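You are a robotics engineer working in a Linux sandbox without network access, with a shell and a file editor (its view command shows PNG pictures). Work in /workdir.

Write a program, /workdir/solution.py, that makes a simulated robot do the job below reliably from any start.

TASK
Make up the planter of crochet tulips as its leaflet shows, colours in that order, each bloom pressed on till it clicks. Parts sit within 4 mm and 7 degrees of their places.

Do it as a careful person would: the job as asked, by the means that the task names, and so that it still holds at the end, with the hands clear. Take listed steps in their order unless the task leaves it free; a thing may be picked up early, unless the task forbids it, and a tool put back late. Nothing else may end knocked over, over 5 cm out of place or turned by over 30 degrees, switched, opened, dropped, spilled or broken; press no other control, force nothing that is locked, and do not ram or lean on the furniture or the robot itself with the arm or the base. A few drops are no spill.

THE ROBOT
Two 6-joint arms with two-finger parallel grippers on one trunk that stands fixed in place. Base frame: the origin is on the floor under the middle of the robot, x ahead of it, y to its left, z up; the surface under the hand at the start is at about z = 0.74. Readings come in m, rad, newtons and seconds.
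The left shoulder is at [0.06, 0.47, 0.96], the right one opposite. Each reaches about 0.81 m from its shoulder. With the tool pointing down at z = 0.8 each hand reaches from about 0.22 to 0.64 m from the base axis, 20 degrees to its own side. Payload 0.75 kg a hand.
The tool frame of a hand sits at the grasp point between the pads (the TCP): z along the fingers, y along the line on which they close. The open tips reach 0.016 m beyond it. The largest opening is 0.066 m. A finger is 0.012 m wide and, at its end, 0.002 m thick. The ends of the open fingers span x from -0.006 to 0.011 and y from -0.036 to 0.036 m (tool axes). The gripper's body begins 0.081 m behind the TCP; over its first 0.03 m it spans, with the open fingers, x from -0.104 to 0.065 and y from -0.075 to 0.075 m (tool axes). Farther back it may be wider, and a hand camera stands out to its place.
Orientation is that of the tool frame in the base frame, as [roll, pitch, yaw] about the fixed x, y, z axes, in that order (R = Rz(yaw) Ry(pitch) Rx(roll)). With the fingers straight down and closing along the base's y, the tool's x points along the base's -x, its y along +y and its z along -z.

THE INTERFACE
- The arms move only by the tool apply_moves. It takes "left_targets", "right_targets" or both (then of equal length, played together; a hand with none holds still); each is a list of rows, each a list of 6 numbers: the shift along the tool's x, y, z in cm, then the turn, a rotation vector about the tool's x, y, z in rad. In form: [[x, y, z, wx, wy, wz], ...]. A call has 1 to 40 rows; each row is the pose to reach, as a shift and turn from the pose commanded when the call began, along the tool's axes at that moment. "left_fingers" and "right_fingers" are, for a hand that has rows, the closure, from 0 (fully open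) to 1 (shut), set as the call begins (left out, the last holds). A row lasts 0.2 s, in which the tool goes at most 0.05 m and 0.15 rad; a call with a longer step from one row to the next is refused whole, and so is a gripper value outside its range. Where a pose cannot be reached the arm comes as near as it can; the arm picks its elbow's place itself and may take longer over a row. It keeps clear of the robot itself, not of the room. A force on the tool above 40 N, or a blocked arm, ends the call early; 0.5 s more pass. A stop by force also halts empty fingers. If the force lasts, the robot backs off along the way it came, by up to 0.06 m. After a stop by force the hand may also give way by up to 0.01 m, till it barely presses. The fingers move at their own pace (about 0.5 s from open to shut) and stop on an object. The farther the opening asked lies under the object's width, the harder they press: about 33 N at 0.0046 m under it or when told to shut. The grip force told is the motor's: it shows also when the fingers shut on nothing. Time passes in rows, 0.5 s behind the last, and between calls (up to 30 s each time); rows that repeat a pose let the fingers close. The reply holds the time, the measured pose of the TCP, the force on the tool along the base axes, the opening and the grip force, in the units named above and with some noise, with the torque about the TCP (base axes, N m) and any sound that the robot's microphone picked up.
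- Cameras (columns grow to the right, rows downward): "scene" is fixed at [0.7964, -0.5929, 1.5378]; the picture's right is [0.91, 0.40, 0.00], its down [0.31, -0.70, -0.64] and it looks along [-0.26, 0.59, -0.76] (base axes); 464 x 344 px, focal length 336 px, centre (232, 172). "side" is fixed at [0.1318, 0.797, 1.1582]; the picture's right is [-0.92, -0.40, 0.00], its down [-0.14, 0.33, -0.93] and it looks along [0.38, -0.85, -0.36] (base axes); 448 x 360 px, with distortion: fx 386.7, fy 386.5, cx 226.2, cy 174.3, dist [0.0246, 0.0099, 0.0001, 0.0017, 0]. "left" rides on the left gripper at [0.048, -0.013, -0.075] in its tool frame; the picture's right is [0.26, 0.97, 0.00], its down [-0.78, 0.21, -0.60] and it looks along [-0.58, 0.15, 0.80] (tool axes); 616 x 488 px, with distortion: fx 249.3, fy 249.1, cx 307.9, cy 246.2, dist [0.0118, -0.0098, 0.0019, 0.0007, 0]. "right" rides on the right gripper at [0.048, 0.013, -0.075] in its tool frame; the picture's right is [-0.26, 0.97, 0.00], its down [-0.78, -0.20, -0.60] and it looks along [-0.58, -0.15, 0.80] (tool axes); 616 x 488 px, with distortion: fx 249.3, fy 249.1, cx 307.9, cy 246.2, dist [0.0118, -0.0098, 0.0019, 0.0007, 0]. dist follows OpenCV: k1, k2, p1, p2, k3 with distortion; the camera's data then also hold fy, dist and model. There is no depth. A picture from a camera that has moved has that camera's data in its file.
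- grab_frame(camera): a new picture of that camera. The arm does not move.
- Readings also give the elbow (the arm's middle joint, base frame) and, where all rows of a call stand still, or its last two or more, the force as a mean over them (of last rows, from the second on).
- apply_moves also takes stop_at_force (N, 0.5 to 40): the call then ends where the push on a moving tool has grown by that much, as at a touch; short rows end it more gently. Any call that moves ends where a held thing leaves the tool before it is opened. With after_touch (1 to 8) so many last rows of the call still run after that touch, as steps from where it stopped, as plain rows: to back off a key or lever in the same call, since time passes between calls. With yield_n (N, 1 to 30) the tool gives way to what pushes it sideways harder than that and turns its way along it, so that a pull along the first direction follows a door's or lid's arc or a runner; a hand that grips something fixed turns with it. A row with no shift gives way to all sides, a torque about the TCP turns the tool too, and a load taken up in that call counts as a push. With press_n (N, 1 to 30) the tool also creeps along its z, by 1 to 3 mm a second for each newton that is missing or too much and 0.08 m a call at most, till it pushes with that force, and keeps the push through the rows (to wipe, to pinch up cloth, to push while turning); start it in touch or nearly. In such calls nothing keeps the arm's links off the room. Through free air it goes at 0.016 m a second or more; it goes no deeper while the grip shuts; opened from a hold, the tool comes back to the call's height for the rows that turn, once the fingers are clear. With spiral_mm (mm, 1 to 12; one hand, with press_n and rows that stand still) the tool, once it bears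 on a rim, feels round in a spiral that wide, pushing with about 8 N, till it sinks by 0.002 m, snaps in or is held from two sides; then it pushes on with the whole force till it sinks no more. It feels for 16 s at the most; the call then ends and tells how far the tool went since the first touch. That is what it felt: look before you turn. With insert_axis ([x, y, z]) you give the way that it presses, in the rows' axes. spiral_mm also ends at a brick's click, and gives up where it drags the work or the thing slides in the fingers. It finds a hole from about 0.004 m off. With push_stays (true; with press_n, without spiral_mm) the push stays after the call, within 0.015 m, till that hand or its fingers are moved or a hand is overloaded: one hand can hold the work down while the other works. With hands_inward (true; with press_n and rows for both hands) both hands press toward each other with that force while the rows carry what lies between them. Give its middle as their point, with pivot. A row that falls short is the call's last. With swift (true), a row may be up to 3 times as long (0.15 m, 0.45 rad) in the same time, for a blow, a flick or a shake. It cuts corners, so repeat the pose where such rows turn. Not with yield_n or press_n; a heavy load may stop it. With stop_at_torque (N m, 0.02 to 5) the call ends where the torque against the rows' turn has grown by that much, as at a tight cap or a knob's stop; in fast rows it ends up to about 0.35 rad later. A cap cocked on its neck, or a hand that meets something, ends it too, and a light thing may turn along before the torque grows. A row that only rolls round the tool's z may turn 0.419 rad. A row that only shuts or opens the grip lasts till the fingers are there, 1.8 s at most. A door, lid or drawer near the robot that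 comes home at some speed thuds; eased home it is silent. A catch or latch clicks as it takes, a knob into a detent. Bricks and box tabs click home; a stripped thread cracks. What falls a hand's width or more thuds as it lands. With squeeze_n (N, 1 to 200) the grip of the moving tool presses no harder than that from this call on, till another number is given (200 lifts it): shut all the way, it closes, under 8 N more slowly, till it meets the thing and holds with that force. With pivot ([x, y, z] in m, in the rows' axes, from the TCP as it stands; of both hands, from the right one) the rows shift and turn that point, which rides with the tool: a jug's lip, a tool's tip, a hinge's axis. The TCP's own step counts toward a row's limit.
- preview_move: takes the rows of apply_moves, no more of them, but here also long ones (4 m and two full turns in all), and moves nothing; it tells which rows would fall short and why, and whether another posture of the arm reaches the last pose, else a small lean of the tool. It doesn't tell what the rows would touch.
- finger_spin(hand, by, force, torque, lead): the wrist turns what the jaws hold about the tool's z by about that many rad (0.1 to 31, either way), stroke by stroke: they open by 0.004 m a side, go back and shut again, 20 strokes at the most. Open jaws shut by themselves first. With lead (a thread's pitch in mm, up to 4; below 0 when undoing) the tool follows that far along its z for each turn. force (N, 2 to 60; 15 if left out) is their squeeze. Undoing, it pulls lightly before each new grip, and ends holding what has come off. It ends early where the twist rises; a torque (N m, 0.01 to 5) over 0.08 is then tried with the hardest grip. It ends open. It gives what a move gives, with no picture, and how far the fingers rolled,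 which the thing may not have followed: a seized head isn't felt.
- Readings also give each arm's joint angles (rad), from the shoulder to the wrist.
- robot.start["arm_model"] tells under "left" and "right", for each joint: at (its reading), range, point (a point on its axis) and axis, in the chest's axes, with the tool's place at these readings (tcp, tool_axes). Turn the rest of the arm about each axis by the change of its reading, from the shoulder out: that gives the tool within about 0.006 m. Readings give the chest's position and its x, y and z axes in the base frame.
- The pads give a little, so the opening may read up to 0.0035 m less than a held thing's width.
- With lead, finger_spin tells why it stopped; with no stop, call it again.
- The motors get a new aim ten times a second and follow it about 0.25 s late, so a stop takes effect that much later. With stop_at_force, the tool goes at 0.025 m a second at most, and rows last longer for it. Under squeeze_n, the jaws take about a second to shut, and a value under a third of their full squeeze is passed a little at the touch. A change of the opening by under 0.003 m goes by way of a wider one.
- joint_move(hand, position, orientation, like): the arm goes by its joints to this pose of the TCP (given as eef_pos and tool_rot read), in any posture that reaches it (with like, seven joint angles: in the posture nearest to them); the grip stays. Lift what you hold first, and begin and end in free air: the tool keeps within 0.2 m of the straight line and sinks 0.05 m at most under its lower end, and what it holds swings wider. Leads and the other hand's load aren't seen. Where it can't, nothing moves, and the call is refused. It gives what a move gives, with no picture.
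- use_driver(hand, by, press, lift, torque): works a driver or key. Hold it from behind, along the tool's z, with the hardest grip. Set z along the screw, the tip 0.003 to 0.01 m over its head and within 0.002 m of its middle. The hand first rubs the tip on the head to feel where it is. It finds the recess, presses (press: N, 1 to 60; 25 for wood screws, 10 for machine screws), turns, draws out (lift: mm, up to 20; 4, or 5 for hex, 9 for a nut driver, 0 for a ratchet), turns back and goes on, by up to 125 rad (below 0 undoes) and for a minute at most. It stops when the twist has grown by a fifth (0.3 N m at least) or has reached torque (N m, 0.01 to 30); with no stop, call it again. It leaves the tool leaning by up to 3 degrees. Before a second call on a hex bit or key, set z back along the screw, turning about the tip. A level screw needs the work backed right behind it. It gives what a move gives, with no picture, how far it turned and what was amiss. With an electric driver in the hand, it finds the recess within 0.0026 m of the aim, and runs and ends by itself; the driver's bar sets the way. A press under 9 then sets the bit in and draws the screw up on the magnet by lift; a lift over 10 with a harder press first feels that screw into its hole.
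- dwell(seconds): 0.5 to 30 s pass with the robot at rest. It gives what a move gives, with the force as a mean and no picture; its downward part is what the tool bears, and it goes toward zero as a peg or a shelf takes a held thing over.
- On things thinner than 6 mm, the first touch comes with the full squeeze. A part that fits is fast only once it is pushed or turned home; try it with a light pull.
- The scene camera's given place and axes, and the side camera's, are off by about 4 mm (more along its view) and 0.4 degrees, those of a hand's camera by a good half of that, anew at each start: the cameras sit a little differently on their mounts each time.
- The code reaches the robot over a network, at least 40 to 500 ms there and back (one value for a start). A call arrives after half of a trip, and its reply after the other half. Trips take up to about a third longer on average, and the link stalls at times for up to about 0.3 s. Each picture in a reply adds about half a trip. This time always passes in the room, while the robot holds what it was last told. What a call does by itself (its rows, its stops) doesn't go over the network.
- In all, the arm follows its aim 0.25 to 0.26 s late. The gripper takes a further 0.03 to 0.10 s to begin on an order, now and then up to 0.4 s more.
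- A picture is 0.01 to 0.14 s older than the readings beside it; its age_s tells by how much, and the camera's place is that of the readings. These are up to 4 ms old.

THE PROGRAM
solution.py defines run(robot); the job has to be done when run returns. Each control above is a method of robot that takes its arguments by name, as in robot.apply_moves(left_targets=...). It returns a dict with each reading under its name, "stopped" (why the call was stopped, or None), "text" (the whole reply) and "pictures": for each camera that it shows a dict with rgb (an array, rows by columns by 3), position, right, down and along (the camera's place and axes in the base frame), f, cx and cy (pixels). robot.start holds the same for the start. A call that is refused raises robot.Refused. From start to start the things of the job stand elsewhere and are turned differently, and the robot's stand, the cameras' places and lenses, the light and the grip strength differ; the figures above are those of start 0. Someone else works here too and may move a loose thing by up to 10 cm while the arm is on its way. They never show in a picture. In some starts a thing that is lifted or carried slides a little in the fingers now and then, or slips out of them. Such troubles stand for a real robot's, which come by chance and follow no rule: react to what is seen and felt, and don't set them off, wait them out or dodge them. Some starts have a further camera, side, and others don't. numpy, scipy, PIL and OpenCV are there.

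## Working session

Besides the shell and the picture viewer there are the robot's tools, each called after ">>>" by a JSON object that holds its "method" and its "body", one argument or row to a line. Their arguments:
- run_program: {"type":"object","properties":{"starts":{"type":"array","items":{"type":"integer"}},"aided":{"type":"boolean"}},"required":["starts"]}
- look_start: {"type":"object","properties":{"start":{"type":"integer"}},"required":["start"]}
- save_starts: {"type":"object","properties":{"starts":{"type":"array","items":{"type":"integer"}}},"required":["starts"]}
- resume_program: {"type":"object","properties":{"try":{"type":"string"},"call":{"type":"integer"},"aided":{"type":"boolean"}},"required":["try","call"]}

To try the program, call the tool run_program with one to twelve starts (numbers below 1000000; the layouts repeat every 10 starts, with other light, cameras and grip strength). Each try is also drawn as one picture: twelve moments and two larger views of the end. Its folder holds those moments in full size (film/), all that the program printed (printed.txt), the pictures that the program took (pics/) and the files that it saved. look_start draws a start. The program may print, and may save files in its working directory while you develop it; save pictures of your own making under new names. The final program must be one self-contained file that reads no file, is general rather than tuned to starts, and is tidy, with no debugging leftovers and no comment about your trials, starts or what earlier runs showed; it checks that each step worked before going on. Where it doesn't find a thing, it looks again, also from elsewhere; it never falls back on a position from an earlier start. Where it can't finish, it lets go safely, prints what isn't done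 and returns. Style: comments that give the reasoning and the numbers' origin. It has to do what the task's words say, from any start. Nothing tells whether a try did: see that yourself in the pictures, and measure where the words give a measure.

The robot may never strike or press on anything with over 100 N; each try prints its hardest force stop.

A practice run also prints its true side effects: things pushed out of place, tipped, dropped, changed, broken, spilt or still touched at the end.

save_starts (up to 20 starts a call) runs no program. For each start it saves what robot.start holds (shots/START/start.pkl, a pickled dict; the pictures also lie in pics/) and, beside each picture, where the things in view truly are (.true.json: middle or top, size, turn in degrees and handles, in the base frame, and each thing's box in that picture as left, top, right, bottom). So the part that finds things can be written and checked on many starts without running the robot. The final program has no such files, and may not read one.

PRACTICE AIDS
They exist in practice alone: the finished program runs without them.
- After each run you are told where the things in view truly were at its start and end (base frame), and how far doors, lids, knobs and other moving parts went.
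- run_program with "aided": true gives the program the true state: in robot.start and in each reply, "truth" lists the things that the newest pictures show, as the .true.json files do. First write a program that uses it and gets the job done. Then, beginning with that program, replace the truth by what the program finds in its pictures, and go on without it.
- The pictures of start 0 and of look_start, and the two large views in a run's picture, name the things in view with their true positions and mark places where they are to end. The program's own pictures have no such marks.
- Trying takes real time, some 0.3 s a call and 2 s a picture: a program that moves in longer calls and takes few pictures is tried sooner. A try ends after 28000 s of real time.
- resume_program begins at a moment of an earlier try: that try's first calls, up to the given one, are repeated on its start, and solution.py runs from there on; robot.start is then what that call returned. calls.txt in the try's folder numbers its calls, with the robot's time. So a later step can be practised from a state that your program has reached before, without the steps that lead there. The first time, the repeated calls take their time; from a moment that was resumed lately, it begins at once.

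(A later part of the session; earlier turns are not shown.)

```bash
cd /workdir && awk -F'[][ ]' '$2>=600 && $2<=625' runs/049_start109/log.txt | sed -E 's/ +/ /g; s/\[ /[/g; s/truth \[[^]]*\] //' | cut -c1-200; awk -F'[][ ]' '$2>=156 && $2<=170' runs/049_start104/log.txt | sed -E 's/ +/ /g; s/\[ /[/g; s/truth \[[^]]*\] //' | cut -c1-200; sed -n 156,170p runs/049_start104/calls.txt; ls runs/049_start104/film runs/049_start109/film
```

```text
[603 1272s] fit [162, 163] LEAVES a0.74 s224 d[-0.9 -0. -0.5] r[0. 0.6 -1.2] q0.4 STEM a0.90 s101 d[-0.7 -0.8 0.1] r[0.2 -0.7 0. ] q1.4 PAD a0.85 s56 d[-1.7 -0.9 0.1] r[0. -0. 0.3] q1.4
[606 1278s] entry [0.3 1. 107.3]
[616 1291s] lower 107.3/3 93.0/2 79.5/3 66.1/3 52.0/2 38.1/2 24.2/3 10.9/3 1.5/6 1.1/11
[618 1291s] fit [164, 165] LEAVES a0.63 s99 d[-0.2 0.1 0.7] r[-0.2 1.4 -0.6] q0.6
[618 1291s] pushed [-0.9 -0.6 2. ] F None
[622 1296s] fit [166, 167] LEAVES a0.86 s294 d[0.5 -0. -0.1] r[0.4 0.1 1. ] q0.5 PAD a0.93 s214 d[1.5 -1.4 1.1] r[0. 0. -0.1] q0.6
[622 1296s] CHECK 7 leaf pair 0.4 True [-1.3 1.3 0.7] [0.4 0.1 0.1] d[0.1 1. -1.7] yaw89.0 tilt0 z[0.8, 0.872]
[623 1302s] CHECKPOINT 623 
[623 1302s] PRINT Trouble: there is no way to fit the leaf pair.
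[158 351s] fit [47, 48] PLANTER a0.84 s731 d[1.9 1.8 0.8] r[-0.1 0.1 -0.5] q0.8
[158 351s] dragged [34.7 12.3 74.1] 95.48709547602597 d[-0. -0.7 -0.8] yaw-84.0 tilt0 z[0.74, 0.786]
[158 351s] CHECKPOINT 158 
[158 351s] MOVE pad right 1.3 from [28.3 -27. ] slot 0 [34.7 12.3] h95 t45 at [0. 0. 49.]
[161 364s] fit [49] PAD a0.88 s367 d[-1.7 1. 1. ] r[-0. -0. 0.1] q0.6
[165 371s] ! apply_moves ['stopped in row 3 (right hand): the force on the tool passed its limit at 40 N (the readings are from after the stop); the commanded pose is now the measured one']
[168 375s] PRINT The pad has left its place.
[168 375s] fit*21 [50] PAD a0.00 s0 d[0. 0. 0.] r[0. 0. 0.] q4.0
[168 375s] PRINT Trouble: the pad is not where it was.
156 344.2 s grab_frame
157 351.0 s apply_moves
158 351.1 s grab_frame
159 356.9 s apply_moves
160 363.7 s apply_moves
161 363.8 s grab_frame
162 366.2 s apply_moves
163 368.4 s apply_moves
164 370.4 s apply_moves
165 371.4 s apply_moves
166 372.1 s apply_moves
167 374.9 s apply_moves
168 375.0 s grab_frame
169 381.0 s apply_moves
170 381.8 s joint_move
runs/049_start104/film:
00_0s.png
01_41s.png
02_68s.png
03_109s.png
04_195s.png
05_251s.png
06_357s.png
07_451s.png
08_629s.png
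09_874s.png
10_974s.png
11_1103s.png

runs/049_start109/film:
00_0s.png
01_59s.png
02_101s.png
03_200s.png
04_293s.png
05_468s.png
06_647s.png
07_938s.png
08_1107s.png
09_1363s.png
10_1600s.png
11_1938s.png
```

```bash
cd /workdir && wc -l src/*.py && ls dev
```

```text
   286 src/10_kinematics.py
    45 src/15_colours.py
   147 src/17_shapes.py
   225 src/20_calibration.py
   275 src/30_arm.py
   154 src/40_fitting.py
   195 src/42_kinds.py
   132 src/45_finding.py
   287 src/50_planning.py
   197 src/60_bench.py
   316 src/70_handling.py
   277 src/80_job.py
   155 src/85_run.py
  2691 total
anch.py
anch0.py
ba_test.py
base0.py
cal0.pkl
cal_all.py
ck.py
dry.py
e1.py
e10.py
e11.py
e2.py
e3.py
e4.py
e5.py
e6.py
e7.py
e8.py
e9.py
e_roll.py
e_toad.py
eyestat.py
eyestat2.py
few.py
fit.py
g1.py
h.py
j.py
kin0.py
lay.py
leafz.py
lean.py
lyingtest.py
mkworld.py
refit.py
refstat.py
s1.py
sfm.py
shapefit.py
shapefit2.py
src_old
state.pkl
state1.pkl
state2.pkl
state3.pkl
state4.pkl
state5.pkl
t.py
t6.py
t_cal.py
t_id.py
toadfit.py
x1.py
z.py
```

```bash
cd /workdir && cat src/70_handling.py
```

```text
# ----------------------------------------------------------------------------
# Handling: taking a part, setting it down, fitting it, dragging the planter
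# ----------------------------------------------------------------------------

# The task allows 4 mm and 7 degrees; the rest is left for the error of measuring.
PLACE_LIMIT, TURN_LIMIT = 3 * MM, 5 * DEG
# A tulip stands on its stem's flat tip, 3.5 mm wide, and rights itself if its bloom is
# this near to plumb. From farther out it slowly sinks to the side of its hole, by 6 mm.
LEAN_LIMIT = 2.2 * MM
LIGHT_SQUEEZE = 3  # N; a firmer grip would make the stem a lever that drags the pad along


def misfit(kind, pose, seat):
    """How far a part is off its seat, as a share of what is allowed."""
    turned = length(rotvec_of(kind.like(pose, seat).R @ seat.R.T))
    return max(length(pose.p - seat.p) / PLACE_LIMIT, turned / TURN_LIMIT)


# The pad has 1.5 mm of play all round, less than the arm's scatter at its ends. So it is
# tipped: its lowest corner dips in with room to spare and is drawn into the planter's
# corner, and from there the walls guide it. Each row has that corner's place (mm inward
# along and across, and over the rim), then the pad's pitch and roll (degrees).
TIPPING = np.array([(6, 4.5, 8, 2.5, 9), (6, 4.5, -5.5, 2.5, 9), (-2.5, -2, -5.5, 2.5, 9),
                    (-2.5, -2, -6, 2.5, 0), (-2, 0, -12, 2.5, 0), (-2, 0, -14, 0, 0), (0, 0, -17, 0, 0)])
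PAD_CORNERS = np.array(block((-145, 145), (-29, 29), (0,))) * MM


def tipping(corner):
    """The pad's poses over its seat as it is tipped in with this corner first."""
    end, side = np.sign(corner[:2])
    R = about(1, end * TIPPING[:, 3] * DEG) @ about(0, -side * TIPPING[:, 4] * DEG)
    return Pose(corner + TIPPING[:, :3] * [-end, -side, 1] * MM + PAD_KIND.depth * UP - apply(R, corner), R)


class Worker(Bench):
    def measure(self, part, views, shift_mm=4):
        """Place a part more exactly. If the views don't confirm it, it is lost."""
        guess = self.guess(part, shift_mm)
        fit_widely([guess], views, 2 * shift_mm * MM)
        if guess.agreement < SEEN_WELL:
            (self.planter if part.fitted else part).lost = True
            raise Trouble(f"the {part.kind.name} is not where it was")
        if part.fitted:  # its place on the pad is known better than one picture tells
            middle = part.kind.shape.middle
            self.update(self.pad, self.pad.pose.shifted(guess.pose.place(middle) - part.pose.place(middle)))
        else:
            self.update(part, guess.pose)

    def fit_over_pad(self, guesses, views, reach):
        """Fit guesses together with the pad, which slides at a touch, so that their way to its holes is known well."""
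        pad = self.guess(self.pad, 2.5)
        fit_widely(guesses + [pad], views, reach)
        if pad.agreement > SEEN_WELL:
            self.update(self.pad, pad.pose)

    def held_guess(self, arm):
        """A guess that a part sits in the fingers as it did."""
        tool, part = arm.tool, arm.held
        pose, across = tool @ arm.grip, tool.R[:, 1]
        ahead = unit(np.cross(across, pose.R[:, 2]))
        frame = Pose(tool.place(PINCH), np.c_[ahead, across, np.cross(ahead, across)])
        return Guess(part.kind.shape, pose, spread((2.5, 1.2, 2.5), part.kind.sway), frame, *self.around(part))

    def measure_grip(self, arm, views):
        guess = self.held_guess(arm)
        (fit_widely if len(views) > 1 else fit)([guess], views, 6 * MM)  # one picture is matched by wrong poses too
        if guess.agreement > SEEN_WELL:
            arm.grip = arm.tool.inverse() @ guess.pose

    def grasp(self, part, move):
        """Shut a hand on a part, after a last look at it."""
        arm, kind, hold = move.arm, part.kind, move.hold
        self.park(arm.other)
        if not arm.aim_known:
            self.park(arm)
        self.go(arm, arm.chain.solve(backed_off(move.source @ hold.tool, move.away)), hold.opening(move.spare))
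        self.measure(part, [self.look(arm)])
        source = kind.like(part.pose, move.source)
        tool = source @ hold.tool
        try:
            arm.straight(backed_off(tool, np.multiply(move.away, 0.35)))
            arm.straight(tool, stride=0.005)
            if arm.settle(tool.place(PINCH), PINCH, 1 * MM) > 3 * MM:
                raise Trouble(f"something keeps the hand from the {kind.name}")
            if height(tool, arm.opening) < 3 * MM:  # a thin part is caught below its middle only by tips that touch the table
                arm.lower(PINCH, tool.place(PINCH) - 2 * MM * UP, 1.5, 3 * MM)
            grip = arm.tool.inverse() @ source
            arm.fingers(0, hold.squeeze)
            if abs(arm.opening - hold.width) > min(3 * MM, hold.width / 2):
                raise Trouble(f"the hand missed the {kind.name}")
        except Trouble:
            arm.fingers(hold.opening(move.spare))
            arm.straight(backed_off(arm.tool, move.away))
            self.measure(part, [self.look(arm)])
            raise
        # The jaws draw the part to their middle.
        arm.held, arm.hold, arm.misses = part, hold, 0
        arm.grip = grip.shifted([0, -grip.place(hold.tool.place(PINCH))[1], 0])

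    def take(self, part, move):
        arm = move.arm
        self.grasp(part, move)
        arm.straight(arm.tool.shifted(UP * part.kind.lift), stride=0.006)
        self.measure_grip(arm, [self.look(arm)])

    def let_go(self, arm):
        part = arm.release()
        arm.fingers(arm.opening + LOOSE)
        arm.straight(backed_off(arm.tool, WITHDRAWAL), stride=0.006)
        return part

    def set_down(self, arm, target):
        self.go(arm, arm.chain.solve(target.shifted(UP * SETTING_RISE) @ arm.grip.inverse()))
        self.measure_grip(arm, [self.look(arm)])
        arm.straight(target.shifted(UP * 4 * MM) @ arm.grip.inverse(), stride=0.005, relax=False)
        arm.lower(arm.grip.p, target.p, 2, 3 * MM)
        part = self.let_go(arm)
        part.pose = target
        self.measure(part, [self.look(arm)])

    def drag(self, move, path):
        """Slide the planter, which is too heavy to lift, through these poses."""
        arm = move.arm
        self.grasp(self.planter, move)
        try:
            now = arm.tool
            arm.follow(arm.chain.solve(path @ path[0].inverse() @ now), stride=0.006, learn=False)
        finally:
            if arm.held:
                self.let_go(arm)
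        self.measure(self.planter, [self.look(arm), self.watch(arm.other, self.planter.pose.place(
            PAD_KIND.tips + 46 * MM * UP), [], 0.25, [self.planter])], 6)

    def sight(self, arm, slot, way):
        """Measure the held part and what is to take it in the same pictures, from two sides or more.

        The other arm looks on from where it is clear of the tool poses in way.
        """
        kind, host = slot.kind, slot.below.part
        mouth = slot.pose.place(kind.tips + UP * slot.depth)
        # Eyelets are flat and show best from above, while a stem's pin is hidden from there by the held part.
        shown, steepness = {STEM_KIND: (10, 22), PLANTER_KIND: (46, 25), PAD_KIND: (0, 42)}[host.kind]
        rises = [-shown * MM, kind.gap, kind.gap + min(0.7 * kind.shape.middle[2], 30 * MM)]
        points = np.vstack([mouth + UP * rise for rise in rises])
        nearest = 0.11 + 0.8 * length(kind.tips).max()
        eyes, views, postures = [arm.chain.camera(arm.q).p], [], arm.chain.solve(stacked(way))
        for attempt in range(3):
            views.append(self.watch(arm.other, points, eyes, nearest, [host, self.planter], postures, steepness * DEG))
            eyes.append(views[-1].pose.p)
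            if not attempt:
                views.append(self.look(arm))
            held = self.held_guess(arm)
            if host.kind is STEM_KIND:
                below = self.planted_guess(host, 0.5)
                self.fit_over_pad([held, below], views, 5 * MM)
            else:
                below = replace(self.guess(host, 2.5), shape=EYELETS if host is self.pad else PLANTER)
                fit_widely([held, below], views, 5 * MM)
            doubt = max(np.hypot(held.doubt(tip), below.doubt(host.pose.local(point)))
                        for tip, point in zip(kind.tips, mouth))
            # The pad hides the planter from its own hand's camera, so it takes a third picture.
            if min(held.agreement, below.agreement) > SEEN_WELL and doubt < 2 * kind.aim and len(views) > 1 + (kind is PAD_KIND):
                break
        if below.agreement < SEEN_WELL:
            self.planter.lost = True
            raise Trouble(f"the place for the {kind.name} is not where it was")
        self.update(host, below.pose)
        if held.agreement < SEEN_WELL:
            arm.misses += 2
            raise Trouble(f"the {kind.name} can't be made out in the fingers")
        arm.grip = arm.tool.inverse() @ held.pose

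    def fit_in(self, move, slot):
        """Put the held part in its slot and let go of it there, unless the move is spoilt on the way."""
        arm, kind, target = move.arm, slot.kind, move.target

        def tool(rise):
            return kind.like(slot.pose, target) @ standing(0, 0, z=rise) @ arm.grip.inverse()

        self.go(arm, arm.chain.solve(tool(slot.hover)))
        for _ in range(3):
            self.sight(arm, slot, [tool(slot.hover), tool(kind.drop), backed_off(tool(kind.drop), WITHDRAWAL)])
            if move.spoilt:
                return
            if misfit(kind, arm.tool @ arm.grip, slot.pose.shifted(UP * slot.hover)) < 2:
                break
            arm.straight(tool(slot.hover), stride=0.004)
        seat = kind.like(slot.pose, target)
        self.link.pressing = slot if kind.clicks else None
        try:
            self.push_home(arm, slot, (self.tip_in if kind is PAD_KIND else self.drop_in)(arm, slot, seat))
        except Trouble as trouble:
            if not arm.held:
                raise
            print(f"While fitting the {kind.name}: {trouble}.")
        slot.tries += 1
        rise = (arm.tool @ arm.grip).p[2] - seat.p[2]
        # A peg that is well in is left there: pulled out, it could jam and lift what takes it.
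        if not slot.clicked and rise > (kind.drop + 5 * MM if kind is PAD_KIND else max(slot.depth / 2, slot.depth - 12 * MM)):
            arm.misses += 1
            arm.straight(arm.tool.shifted(UP * (slot.hover - rise)), stride=0.005, learn=False)
            raise Trouble(f"the {kind.name} did not go in")
        self.leave(arm, slot)

    def drop_in(self, arm, slot, seat):
        """Bring the held part's tip into its opening from straight above. Returns how far aside it was aimed."""
        kind = slot.kind
        # After two misses the measuring is likely to be biased, so the aim goes round the measured place.
        aside = turn(UP * 2.4 * slot.tries) @ [2 * kind.aim, 0, 0] * (slot.tries > 1)
        arm.come_down_to(seat.shifted(aside + UP * (slot.depth + 3 * MM)) @ arm.grip.inverse(), arm.grip.p, kind.aim)
        arm.slide(-6 * MM * UP, 2 * MM)
        return aside

    def tip_in(self, arm, slot, seat):
        """Bring the pad into the planter's mouth, by another corner at each try. It ends in the middle."""
        space, ways = self.space(arm), []
        for corner in PAD_CORNERS:
            tools = seat @ tipping(corner) @ arm.grip.inverse()
            q = arm.chain.solve(tools)
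            cost = (arm.chain.strain(q) + tightness(space.room(q, arm.opening))).max() + 3 * np.ptp(q, axis=0).max()
            ways += [(cost, corner, tools)] * bool(np.isfinite(cost))
        if not ways:
            return self.drop_in(arm, slot, seat)
        _, corner, tools = sorted(ways, key=lambda way: way[0])[slot.tries % len(ways)]
        for k in range(len(TIPPING)):
            arm.straight(tools[k], stride=0.003 if k else 0.008, relax=False, learn=not k)
            if k < 2:  # nothing is touched yet
                arm.settle(tools[k].place(arm.grip.place(corner)), arm.grip.place(corner), 1 * MM, tries=3)
        return 0.0

    def push_home(self, arm, slot, aside=0.0):
        """Push the held part down till it clicks, if it is a bloom, or else goes no deeper."""
        kind = slot.kind
        for _ in range(3):  # a part may slide up in the fingers, and then has to go deeper
            if not slot.clicked:
                arm.lower(arm.grip.p, slot.pose.p + aside + UP * kind.drop, kind.force, max(slot.depth / 8, 3 * MM),
                          lambda: slot.clicked)
            if slot.clicked:
                return self.set_plumb(arm, slot)
            expected = arm.tool @ arm.grip
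            self.measure_grip(arm, [self.look(arm), self.look(arm.other)])
            if (arm.tool @ arm.grip).p[2] - expected.p[2] < 1.5 * MM:
                return

    def set_plumb(self, arm, slot):
        """Bring a bloom straight over its hole, held so lightly that it turns in the fingers as its stem asks."""
        middle = slot.kind.shape.middle
        arm.fingers(0, LIGHT_SQUEEZE)
        for attempt in range(4):
            guess = self.held_guess(arm)
            self.fit_over_pad([guess], [self.look(arm), self.look(arm.other)], 4 * MM)
            if guess.agreement > SEEN_WELL:
                arm.grip = arm.tool.inverse() @ guess.pose
            at = (arm.tool @ arm.grip).place(middle)
            goal = np.r_[slot.plumb.p[:2], at[2]]
            if length(goal - at) < LEAN_LIMIT / 2:
                return
            arm.settle(goal, arm.grip.place(middle), 0.6 * MM)

    def leave(self, arm, slot):
        """Let go of a part in its slot, and see that it stays as it should."""
        part = self.let_go(arm)
        part.pose = leftward(part.pose) if part is self.pad else part.kind.like(part.pose, slot.pose)
        part.pose = part.pose.shifted(-UP * part.kind.drop)
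        slot.part, part.fitted = part, True
        views = [self.look(arm), self.look(arm.other)]
        doubt = self.check(slot, views)
        while doubt > (LEAN_LIMIT / 2 if part.kind.clicks else 2 * PLACE_LIMIT) and len(views) < 4:
            views.append(self.watch(arm.other, part.skin[::20], [view.pose.p for view in views], 0.15, [part]))
            doubt = self.check(slot, views)
        if np.isinf(doubt) and not slot.clicked:
            slot.part, part.fitted, part.lost = None, False, True
            raise Trouble(f"the {part.kind.name} has not stayed in its place")
        self.park(arm.other)
        if part is self.pad and not slot.done:  # it is best put in anew
            slot.part, part.fitted = None, False
            raise Trouble("the pad does not lie flat")

    def check(self, slot, views):
        """Measure the part in a slot and note whether it sits well. Returns the measure's error, inf if it wasn't seen."""
        part, middle = slot.part, slot.kind.shape.middle
        if part is self.pad:  # it may have stuck on its way down
            guess = replace(self.guess(part, 3), spread=spread((3, 3, 6), (2.5, 2.5, 1.2)))
            fit_widely([guess], views, 6 * MM)
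        else:
            guess = self.planted_guess(part, 3)
            self.fit_over_pad([guess], views, 6 * MM)
        if guess.agreement < SEEN_WELL:
            return np.inf
        part.pose = part.kind.like(guess.pose, part.pose)
        seat = Pose(np.r_[part.pose.p[:2], slot.plumb.p[2]], slot.plumb.R)  # what takes it holds it sideways
        slot.done = misfit(part.kind, part.pose, seat) < 1
        if slot.done and part.kind is STEM_KIND:  # the hole's floor tells its height better than its small top does
            part.pose = part.pose.shifted(seat.p - part.pose.p)
        if part.kind.clicks:
            slot.done &= slot.clicked and length((part.pose.place(middle) - slot.plumb.p)[:2]) < LEAN_LIMIT
        return guess.doubt(middle)

    def adjust(self, slot, move):
        """Take hold of a part that is in its slot, but askew or too high, and put it right."""
        arm, kind = move.arm, slot.kind
        self.link.pressing = slot if kind.clicks else None
        self.grasp(slot.part, move)
        try:
            own, way_out = self.look(arm), arm.chain.solve(stacked([arm.tool, backed_off(arm.tool, WITHDRAWAL)]))
            self.measure_grip(arm, [own, self.watch(arm.other, slot.part.skin[::20], [own.pose.p], 0.15, [], way_out)])
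            if not slot.clicked:  # lifted a little, it turns without dragging the pad along
                pose = arm.tool @ arm.grip
                goal = Pose(pose.p + 2 * MM * UP, kind.like(slot.pose, pose).R)
                arm.straight(goal @ arm.grip.inverse(), stride=0.003, relax=False)
            self.push_home(arm, slot)
        finally:
            if arm.held:
                self.leave(arm, slot)
```

```bash
cd /workdir && cat src/40_fitting.py src/42_kinds.py
```

```text
# ----------------------------------------------------------------------------
# Measuring parts: their outlines are fitted to the colour edges in the pictures
# ----------------------------------------------------------------------------

@dataclass
class Guess:
    """Where a shape is thought to be, and by how much that may be off.

    spread holds the likely shifts along and turns about the axes of frame (by
    default the base's axes at the shape's origin). The parts in screens may hide
    some of the shape; those in rivals have its colour, and spoil its outline from behind too.
    """
    shape: Solid
    pose: Pose
    spread: np.ndarray
    frame: Pose = None
    screens: list = ()
    rivals: list = ()
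    agreement: float = 0.0  # after a fit: the share of its outline that the pictures confirm
    shown: float = 0.0  # and how long the confirmed outline is, in all views together
    covariance: np.ndarray = None

    def __post_init__(self):
        self.frame = self.frame or Pose(self.pose.p, np.eye(3))

    def doubt(self, point):
        """After a fit: the standard error of a point of the shape, in the worst level direction."""
        lever = self.frame.local(self.pose.place(point))
        J = (self.frame.R @ np.c_[np.eye(3), -cross_matrix(lever)])[:2]
        return np.sqrt(np.linalg.eigvalsh(J @ self.covariance @ J.T)[-1])


def spread(shift_mm, turn_degrees):
    return np.r_[np.broadcast_to(shift_mm, 3) * MM, np.broadcast_to(turn_degrees, 3) * DEG]


@dataclass
class Trace:
    """The part of an outline that no hand hides, and how far out its edge is seen (or nan)."""
    points: np.ndarray
    outward: np.ndarray
    span: np.ndarray
    piece: np.ndarray
    pixel: np.ndarray
    offset: np.ndarray


def trace(guess, view, reach, fine):
    """Look across the outline, up to reach each way, for where the piece's colour ends."""
    points, outward, span, piece = guess.shape.outline(guess.pose.local(view.pose.p))
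    points, outward = guess.pose.place(points), outward @ guess.pose.R.T
    rays, usable = unit(points - view.pose.p), np.ones(len(points), bool)
    for part in guess.screens:
        usable &= part.met(view.pose.p, rays, 1.5 * MM) > (1 if part in guess.rivals else length(points - view.pose.p))
    points, outward, span, piece = points[usable], outward[usable], span[usable], piece[usable]
    pixel, at = view.pixel_size(points), view.project(points)
    across = (view.project(points + 0.1 * MM * outward) - at) / (0.1 * MM)
    pace = np.maximum(reach / 10, 0.45 * pixel)
    ticks = np.arange(-14.5, 15)
    samples = at[:, None] + (pace[:, None] * ticks)[..., None] * across[:, None]
    labels = view.labels_at(samples)
    own, hidden = guess.shape.accepts[piece[:, None], labels], labels == COLOUR["hidden"]
    if (own & (labels == COLOUR["white"])).any():  # white yarn ends where brighter paper or wall begins
        brightness = view.colours_at(samples).sum(-1)
        own &= (labels != COLOUR["white"]) | (brightness < 1.3 * np.percentile(brightness[:, :10], 75, axis=1)[:, None])

    def windows(flags):
        return np.lib.stride_tricks.sliding_window_view(flags, 5, axis=1).mean(-1)

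    places = ticks[5:-4] - 0.5
    drop = windows(own)[:, :-5] - windows(own)[:, 5:] - 2 * windows(hidden)[:, 5:]
    best = (drop - 0.02 * np.abs(places)).argmax(1)
    found = drop[np.arange(len(best)), best] > 0.5
    offset = np.where(found, places[best] * pace, np.nan)
    if fine and found.any():
        offset[found] = sharpen(view, at[found], across[found], offset[found])
    plain = found | ~hidden[:, 10:20].any(1)
    return Trace(points[plain], outward[plain], span[plain], piece[plain], pixel[plain], offset[plain])


def sharpen(view, at, across, offset):
    """Place edges to a fraction of a pixel: add up how much of the inner colour lies across each."""
    ticks = np.linspace(-2.75, 2.75, 12)
    pixel = 1 / length(across)
    for _ in range(3):
        places = offset[:, None] + pixel[:, None] * ticks
        colours = view.colours_at(at[:, None] + places[..., None] * across[:, None])
        outer = colours[:, -2:].mean(1)
        contrast = colours[:, :2].mean(1) - outer
        share = apply(colours[:, 2:-2] - outer[:, None], contrast) / (length(contrast)[:, None] ** 2 + 1)
        offset = offset + pixel * np.clip((np.clip(share, -0.2, 1.2) - 0.5).sum(1) / 2, -1, 1)
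    return np.where(length(contrast) > 12, offset, np.nan)


def fit(guesses, views, reach=8 * MM):
    """Move the guesses till their outlines lie on the edges in all views.

    Each view may turn by the 2 mrad that calibration leaves open. Shapes that are
    fitted together share that error, so it drops out of the way between them. Blur
    and shade may also swell each outline by 0.5 mm, so its size tells little of its distance.
    """
    per_view = [2e-3] * 3 + [0.5 * MM] * len(guesses)
    scale = np.r_[np.concatenate([guess.spread for guess in guesses]), per_view * len(views)]
    starts, x = [guess.frame.inverse() @ guess.pose for guess in guesses], np.zeros(len(scale))
    reaches = list(reach * 0.7 ** np.arange(max(np.log(reach / (2 * MM)) / np.log(1 / 0.7), 1))) + [0] * 3
    for reach in reaches:
        normal, slope = np.diag(scale ** -2), -x / scale ** 2
        for k, guess in enumerate(guesses):
            seen = guess.shown = 0.0
            for j, view in enumerate(views):
                edge = trace(guess, view, max(reach, 2 * MM), fine=not reach)
                seen += edge.span.sum()
                found = np.isfinite(edge.offset)
                points, outward, span = edge.points[found], edge.outward[found], edge.span[found]
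                facing = outward @ guess.frame.R
                J = np.c_[facing, np.cross(guess.frame.local(points) - x[6 * k:6 * k + 3], facing),
                          np.cross(points - view.pose.p, outward), np.ones(len(points))]
                first = 6 * len(guesses) + len(per_view) * j
                index = np.r_[6 * k:6 * k + 6, first:first + 3, first + 3 + k]
                miss = edge.offset[found] - J[:, 6:] @ x[index[6:]]
                # An edge is good to half a pixel, and stitches make it 0.4 mm rough.
                noise = np.hypot(0.5 * edge.pixel[found], 0.4 * MM)
                weight = span / (4 * MM) / noise ** 2 / (1 + (miss / (1.5 * noise + reach / 2)) ** 2) ** 2
                normal[np.ix_(index, index)] += J.T * weight @ J
                slope[index] += J.T * weight @ miss
                guess.shown += span[np.abs(miss) < 2 * noise].sum()
            guess.agreement = guess.shown / (seen + 10 * MM)
        covariance = np.linalg.inv(normal)
        x += covariance @ slope
        for k, guess in enumerate(guesses):
            own = slice(6 * k, 6 * k + 6)
            guess.pose = guess.frame @ Pose(x[own][:3], turn(x[own][3:])) @ starts[k]
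            guess.covariance = covariance[own, own]


def fit_widely(guesses, views, reach):
    """Like fit, but a guess that fits badly is also tried from starts that lie a few times its spread away."""
    firsts, random = [replace(guess, spread=2 * guess.spread) for guess in guesses], np.random.default_rng(0)
    fit(guesses, views, reach)
    moved = False
    for guess, first in zip(guesses, firsts):
        best = guess
        for x in random.normal(size=(20, 6)) * 1.3 * first.spread:
            if best.agreement > 0.6:
                break
            other = replace(first, pose=first.frame @ Pose(x[:3], turn(x[3:])) @ first.frame.inverse() @ first.pose)
            fit([other], views, reach)
            if other.agreement > 0.5 and other.agreement * other.shown > 1.3 * best.agreement * best.shown:
                best, moved = other, True
        guess.pose = best.pose
    if moved:
        fit(guesses, views, 2 * MM)


# ----------------------------------------------------------------------------
# The kinds of parts: how they may lie, be held and be fitted
# ----------------------------------------------------------------------------

PINCH = np.array([2, 0, 7]) * MM  # the middle of the fingers' pads, in the tool frame
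FINGERTIP = np.array([-1, 0, 14.7]) * MM  # and a spot near their corner, for a stem that lies on the table
UPRIGHT = standing(0, 0, z=0)


@dataclass
class Hold:
    tool: Pose  # in the part's frame
    width: float  # what the opening reads
    dislike: float = 0.0
    fits: bool = True  # false if it serves only to move the part about on the table
    squeeze: float = FULL_SQUEEZE

    @property
    def tilt(self):
        return round(np.arccos(-self.tool.R[2, 2]) / DEG)

    def opening(self, spare):
        return min(self.width + spare, FULL_OPENING)


def pinch(point_mm, width_mm, tilt, heading=0, bank=0, spot=PINCH, **options):
    """The hold of a part's point at a spot of the fingers, with the tool leaning so (degrees) and banked about the part's x."""
    R = about(0, bank * DEG) @ leaning(heading * DEG, tilt * DEG)
    return Hold(Pose(np.multiply(point_mm, MM) - R @ spot, R), width_mm * MM, **options)


def lying(shape, middle_mm, down=(1, 0, 0)):
    """The pose in which a shape lies on the face that is met going down from its centre of mass."""
    faces = ConvexHull(shape.corners).equations
    closing = np.maximum(faces[:, :3] @ down, 1e-9)
    face = faces[np.argmin(-(faces @ [0, 0, middle_mm * MM, 1]) / closing)]
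    return Pose(-face[3] * UP, swing(face[:3], -UP))


@dataclass(eq=False)
class Kind:
    name: str
    shape: Solid
    turns: int  # in how many turns about its z it looks the same (24 stands for round)
    rests: list  # its poses on the table, the usual one first
    holds: list = ()
    fallen_holds: list = ()  # further ones for a part that has fallen over
    seat: float = 0.0  # height of its foot over the origin of what takes it
    depth: float = 0.0  # how far it slides from the first touch to the seat
    drop: float = 0.0  # the last of that way, which it falls by itself
    gap: float = 14 * MM  # it is measured so far above its opening: clear of it, yet close to it in the pictures
    force: float = 0.0  # the push (N) that seats it
    clicks: bool = False
    sway: tuple = (1.5, 4, 1)  # degrees by which it may turn in the fingers: most about the line on which they close
    tips: np.ndarray = field(default_factory=lambda: np.zeros((1, 3)))  # the points that must hit the opening
    aim: float = 0.5 * MM  # and how well: a third of their play
    lift: float = 30 * MM  # how far it is lifted straight up when it is picked
    approach: tuple = (50 * MM, 10 * MM)  # the open hand comes from so far above and behind
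    resting_cost: float = 2.5  # a rest on the table is worth avoiding as much as a strained posture

    @property
    def round(self):
        return self.turns > 2

    def turned(self, pose):
        """All poses in which the part looks as it does in pose; for a lying one, the first has y level."""
        up = pose.R[..., 2, :]
        first = np.arctan2(up[..., 1], up[..., 0]) * self.round * (np.abs(up[..., 2]) < 0.9)
        angles = first[..., None] + 2 * np.pi * np.arange(self.turns) / self.turns
        return Pose(pose.p[..., None, :], pose.R[..., None, :, :]) @ standing(0, 0, angles, 0)

    def like(self, pose, model):
        """The pose that looks like pose and is nearest to model."""
        if self.round:
            return Pose(pose.p, swing(model.R[:, 2], pose.R[:, 2]) @ model.R)
        poses = self.turned(pose)
        return poses[np.argmax(poses.R[:, :, 0] @ model.R[:, 0])]


# Seats and depths: the planter's floor is 8 mm thick and its rim 46 mm high; the
# pad's holes are 36.5 mm deep; a stem is 135 mm long, the last 12 mm being its pin.
# The pad is let go before the fingers meet the rim; a high pinch gets it out again. The
# fingers must lean by 40 degrees or more to keep the hand off a stem that rises above them.
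# A part that has fallen over is taken with any tilt; below 0, the camera is on the other side.
FALLEN_TILTS = (75, 90, -90, -105, -120, -135)
PLANTER_KIND = Kind("planter", PLANTER, 2, [UPRIGHT],
                    [pinch((along, wall, 38), 7.8, tilt, heading, dislike=(along / 45) ** 2)
                     for along in range(-100, 101, 20) for wall in (-34.6, 34.6)
                     for tilt in (15, 30, 40) for heading in (0, 180)], lift=0)
RACK_KIND = Kind("rack", RACK, 2, [UPRIGHT])
PAD_KIND = Kind("pad", PAD, 2, [UPRIGHT],
                [pinch((along, 0, height), 57.8, tilt, dislike=(along / 30) ** 2 + (height - 42) / 8)
                 for along in range(20, -81, -20) for height, tilt in ((42, 10), (42, 25), (42, 36), (49, 45), (50.5, 25))],
                seat=8 * MM, depth=38 * MM, drop=11 * MM, gap=60 * MM,  # nearer, it would hide the planter
                force=6, tips=np.array([(-140, 0, 0), (140, 0, 0)]) * MM, aim=0.9 * MM)
STEM_KIND = Kind("stem", STEM, 24, [UPRIGHT.shifted(6 * MM * UP), lying(STEM, 60)],
                 [pinch((0, 0, height), 5.6, tilt, dislike=(height - 54) / 40 + max(tilt - 45, 0) / 25)
                  for height in (54, 70) for tilt in (38, 45, 53, 62)],
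                 [pinch((0, 0, 68), 5.6, tilt, spot=FINGERTIP, fits=0 < tilt < 75) for tilt in (45, 55, 65) + FALLEN_TILTS],
                 seat=16 * MM, depth=36.5 * MM, force=5, lift=45 * MM, approach=(10 * MM, 45 * MM), resting_cost=12)
# A leaf pair's sleeve can be pinched only with the blades between the jaws. One that
# faces the wrong way for that is first moved by a blade, which slopes by 22 degrees.
# The sleeve has facets, and a hard squeeze would roll it from an edge onto one of them.
LEAVES_KIND = Kind("leaf pair", LEAVES, 2, [UPRIGHT, lying(LEAVES, 24)],
                   [pinch((0, 0, 17), 17.8, tilt, 90 + askew, dislike=abs(askew) / 12, squeeze=12)
                    for tilt in (10, 25, 36, 40, 45, 52) for askew in (0, -12, 12) if tilt > 10 or not askew]
                   + [pinch((near, 17.5, 46), 2.5, tilt, heading, -22, dislike=0.5, fits=False)
                      for tilt in (45, 55, 65, 72) for heading, near in ((0, -2.5), (180, 2.5))],
                   [pinch((near * np.sign(tilt), 17.5, 46), 2.5, tilt, heading, -22, dislike=0.5, fits=False)
                    for tilt in FALLEN_TILTS[1:] for heading, near in ((0, -2.5), (180, 2.5))],
                   seat=36.5 * MM, depth=98.5 * MM, force=4, sway=(1.5, 4, 8), aim=0.8 * MM, approach=(50 * MM, 25 * MM))
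TOADSTOOL_KIND = Kind("toadstool", TOADSTOOL, 24, [UPRIGHT, lying(TOADSTOOL, 40), lying(TOADSTOOL, 40, UP)],
                      [pinch((0, 0, 45.5), 32.5, tilt, dislike=abs(tilt - 45) / 100)
                       for tilt in (10, 25, 35, 45, 55, 65)],
                      [pinch((0, 0, 45.5), 32.5, tilt, dislike=0.3, fits=False) for tilt in FALLEN_TILTS + (-150,)],
                      seat=32.5 * MM, depth=20 * MM, force=5, resting_cost=4)
BLOOM_KINDS = {colour: Kind(colour + " bloom", shape, 24, [UPRIGHT, lying(shape, 20), lying(shape, 20, UP)],
                            [pinch((0, 0, 24), 33, tilt, dislike=abs(tilt - 35) / 100)
                             for tilt in (10, 25, 35, 45, 52)]
                            + [pinch((0, 0, 28), 33, tilt, heading, dislike=0.3) for tilt in (56, 62) for heading in (0, 7.5)],
                            [pinch((0, 0, 22), 33, tilt, dislike=0.3, fits=False) for tilt in FALLEN_TILTS]
                            + [pinch((0, 0, 20), 39.5, 0, bank=bank, dislike=1, fits=False) for bank in (-90, 90)],  # end to end
                            seat=123 * MM, depth=12 * MM, force=14, clicks=True, aim=0.7 * MM,
                            sway=(0.7, 1, 1))  # its outline is too round to tell more
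               for colour, shape in BLOOMS.items()}


def leftward(pose):
    """The planter or the pad turned end for end if need be, so that its first hole is on the robot's left."""
    return pose @ standing(0, 0, np.pi * (pose.R[..., 1, 0] < 0), 0)


@dataclass(eq=False)
class Part:
    kind: Kind
    pose: Pose = None  # where it was last seen
    lost: bool = True
    fitted: bool = False

    @property
    def skin(self):
        return self.pose.place(self.kind.shape.skin)

    def met(self, eye, rays, swell=0.0):
        """How far along each ray from eye the part is met (inf if it is missed)."""
        shape, eye, rays = self.kind.shape, self.pose.local(eye), rays @ self.pose.R
        met, to_middle = np.full(len(rays), np.inf), shape.middle - eye
        near = to_middle @ to_middle - (rays @ to_middle) ** 2 < (shape.radius + swell) ** 2
        if near.any():
            met[near] = shape.entries(eye, rays[near], swell).min(1)
        return met


@dataclass(eq=False)
class Slot:
    """A place in the finished planter: on the part in the slot below, shifted by offset."""
    kind: Kind
    below: object = None
    offset: tuple = (0, 0, 0)
    part: Part = None
    tries: int = 0  # to put a part in
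    corrections: int = 0  # of a part that was in
    clicked: bool = False
    done: bool = False  # its part has been seen to sit well

    @property
    def settled(self):
        """Whether it is done, or as good as five corrections could make it."""
        return self.done or self.part is not None and self.corrections >= 5

    def over(self, pose):
        return pose @ standing(*self.offset[:2], z=self.kind.seat + self.offset[2])

    @property
    def depth(self):
        return self.kind.depth - self.offset[2]

    @property
    def hover(self):
        return self.depth + self.kind.gap

    @property
    def pose(self):
        return self.over(self.below.part.pose)

    @property
    def plumb(self):
        """Its pose if no stem leans."""
        return self.over(self.below.pose) if self.below.kind is STEM_KIND else self.pose

    def planned(self, site):
        """Its pose with the planter at site."""
        return self.over(self.below.planned(site)) if self.below else site
```

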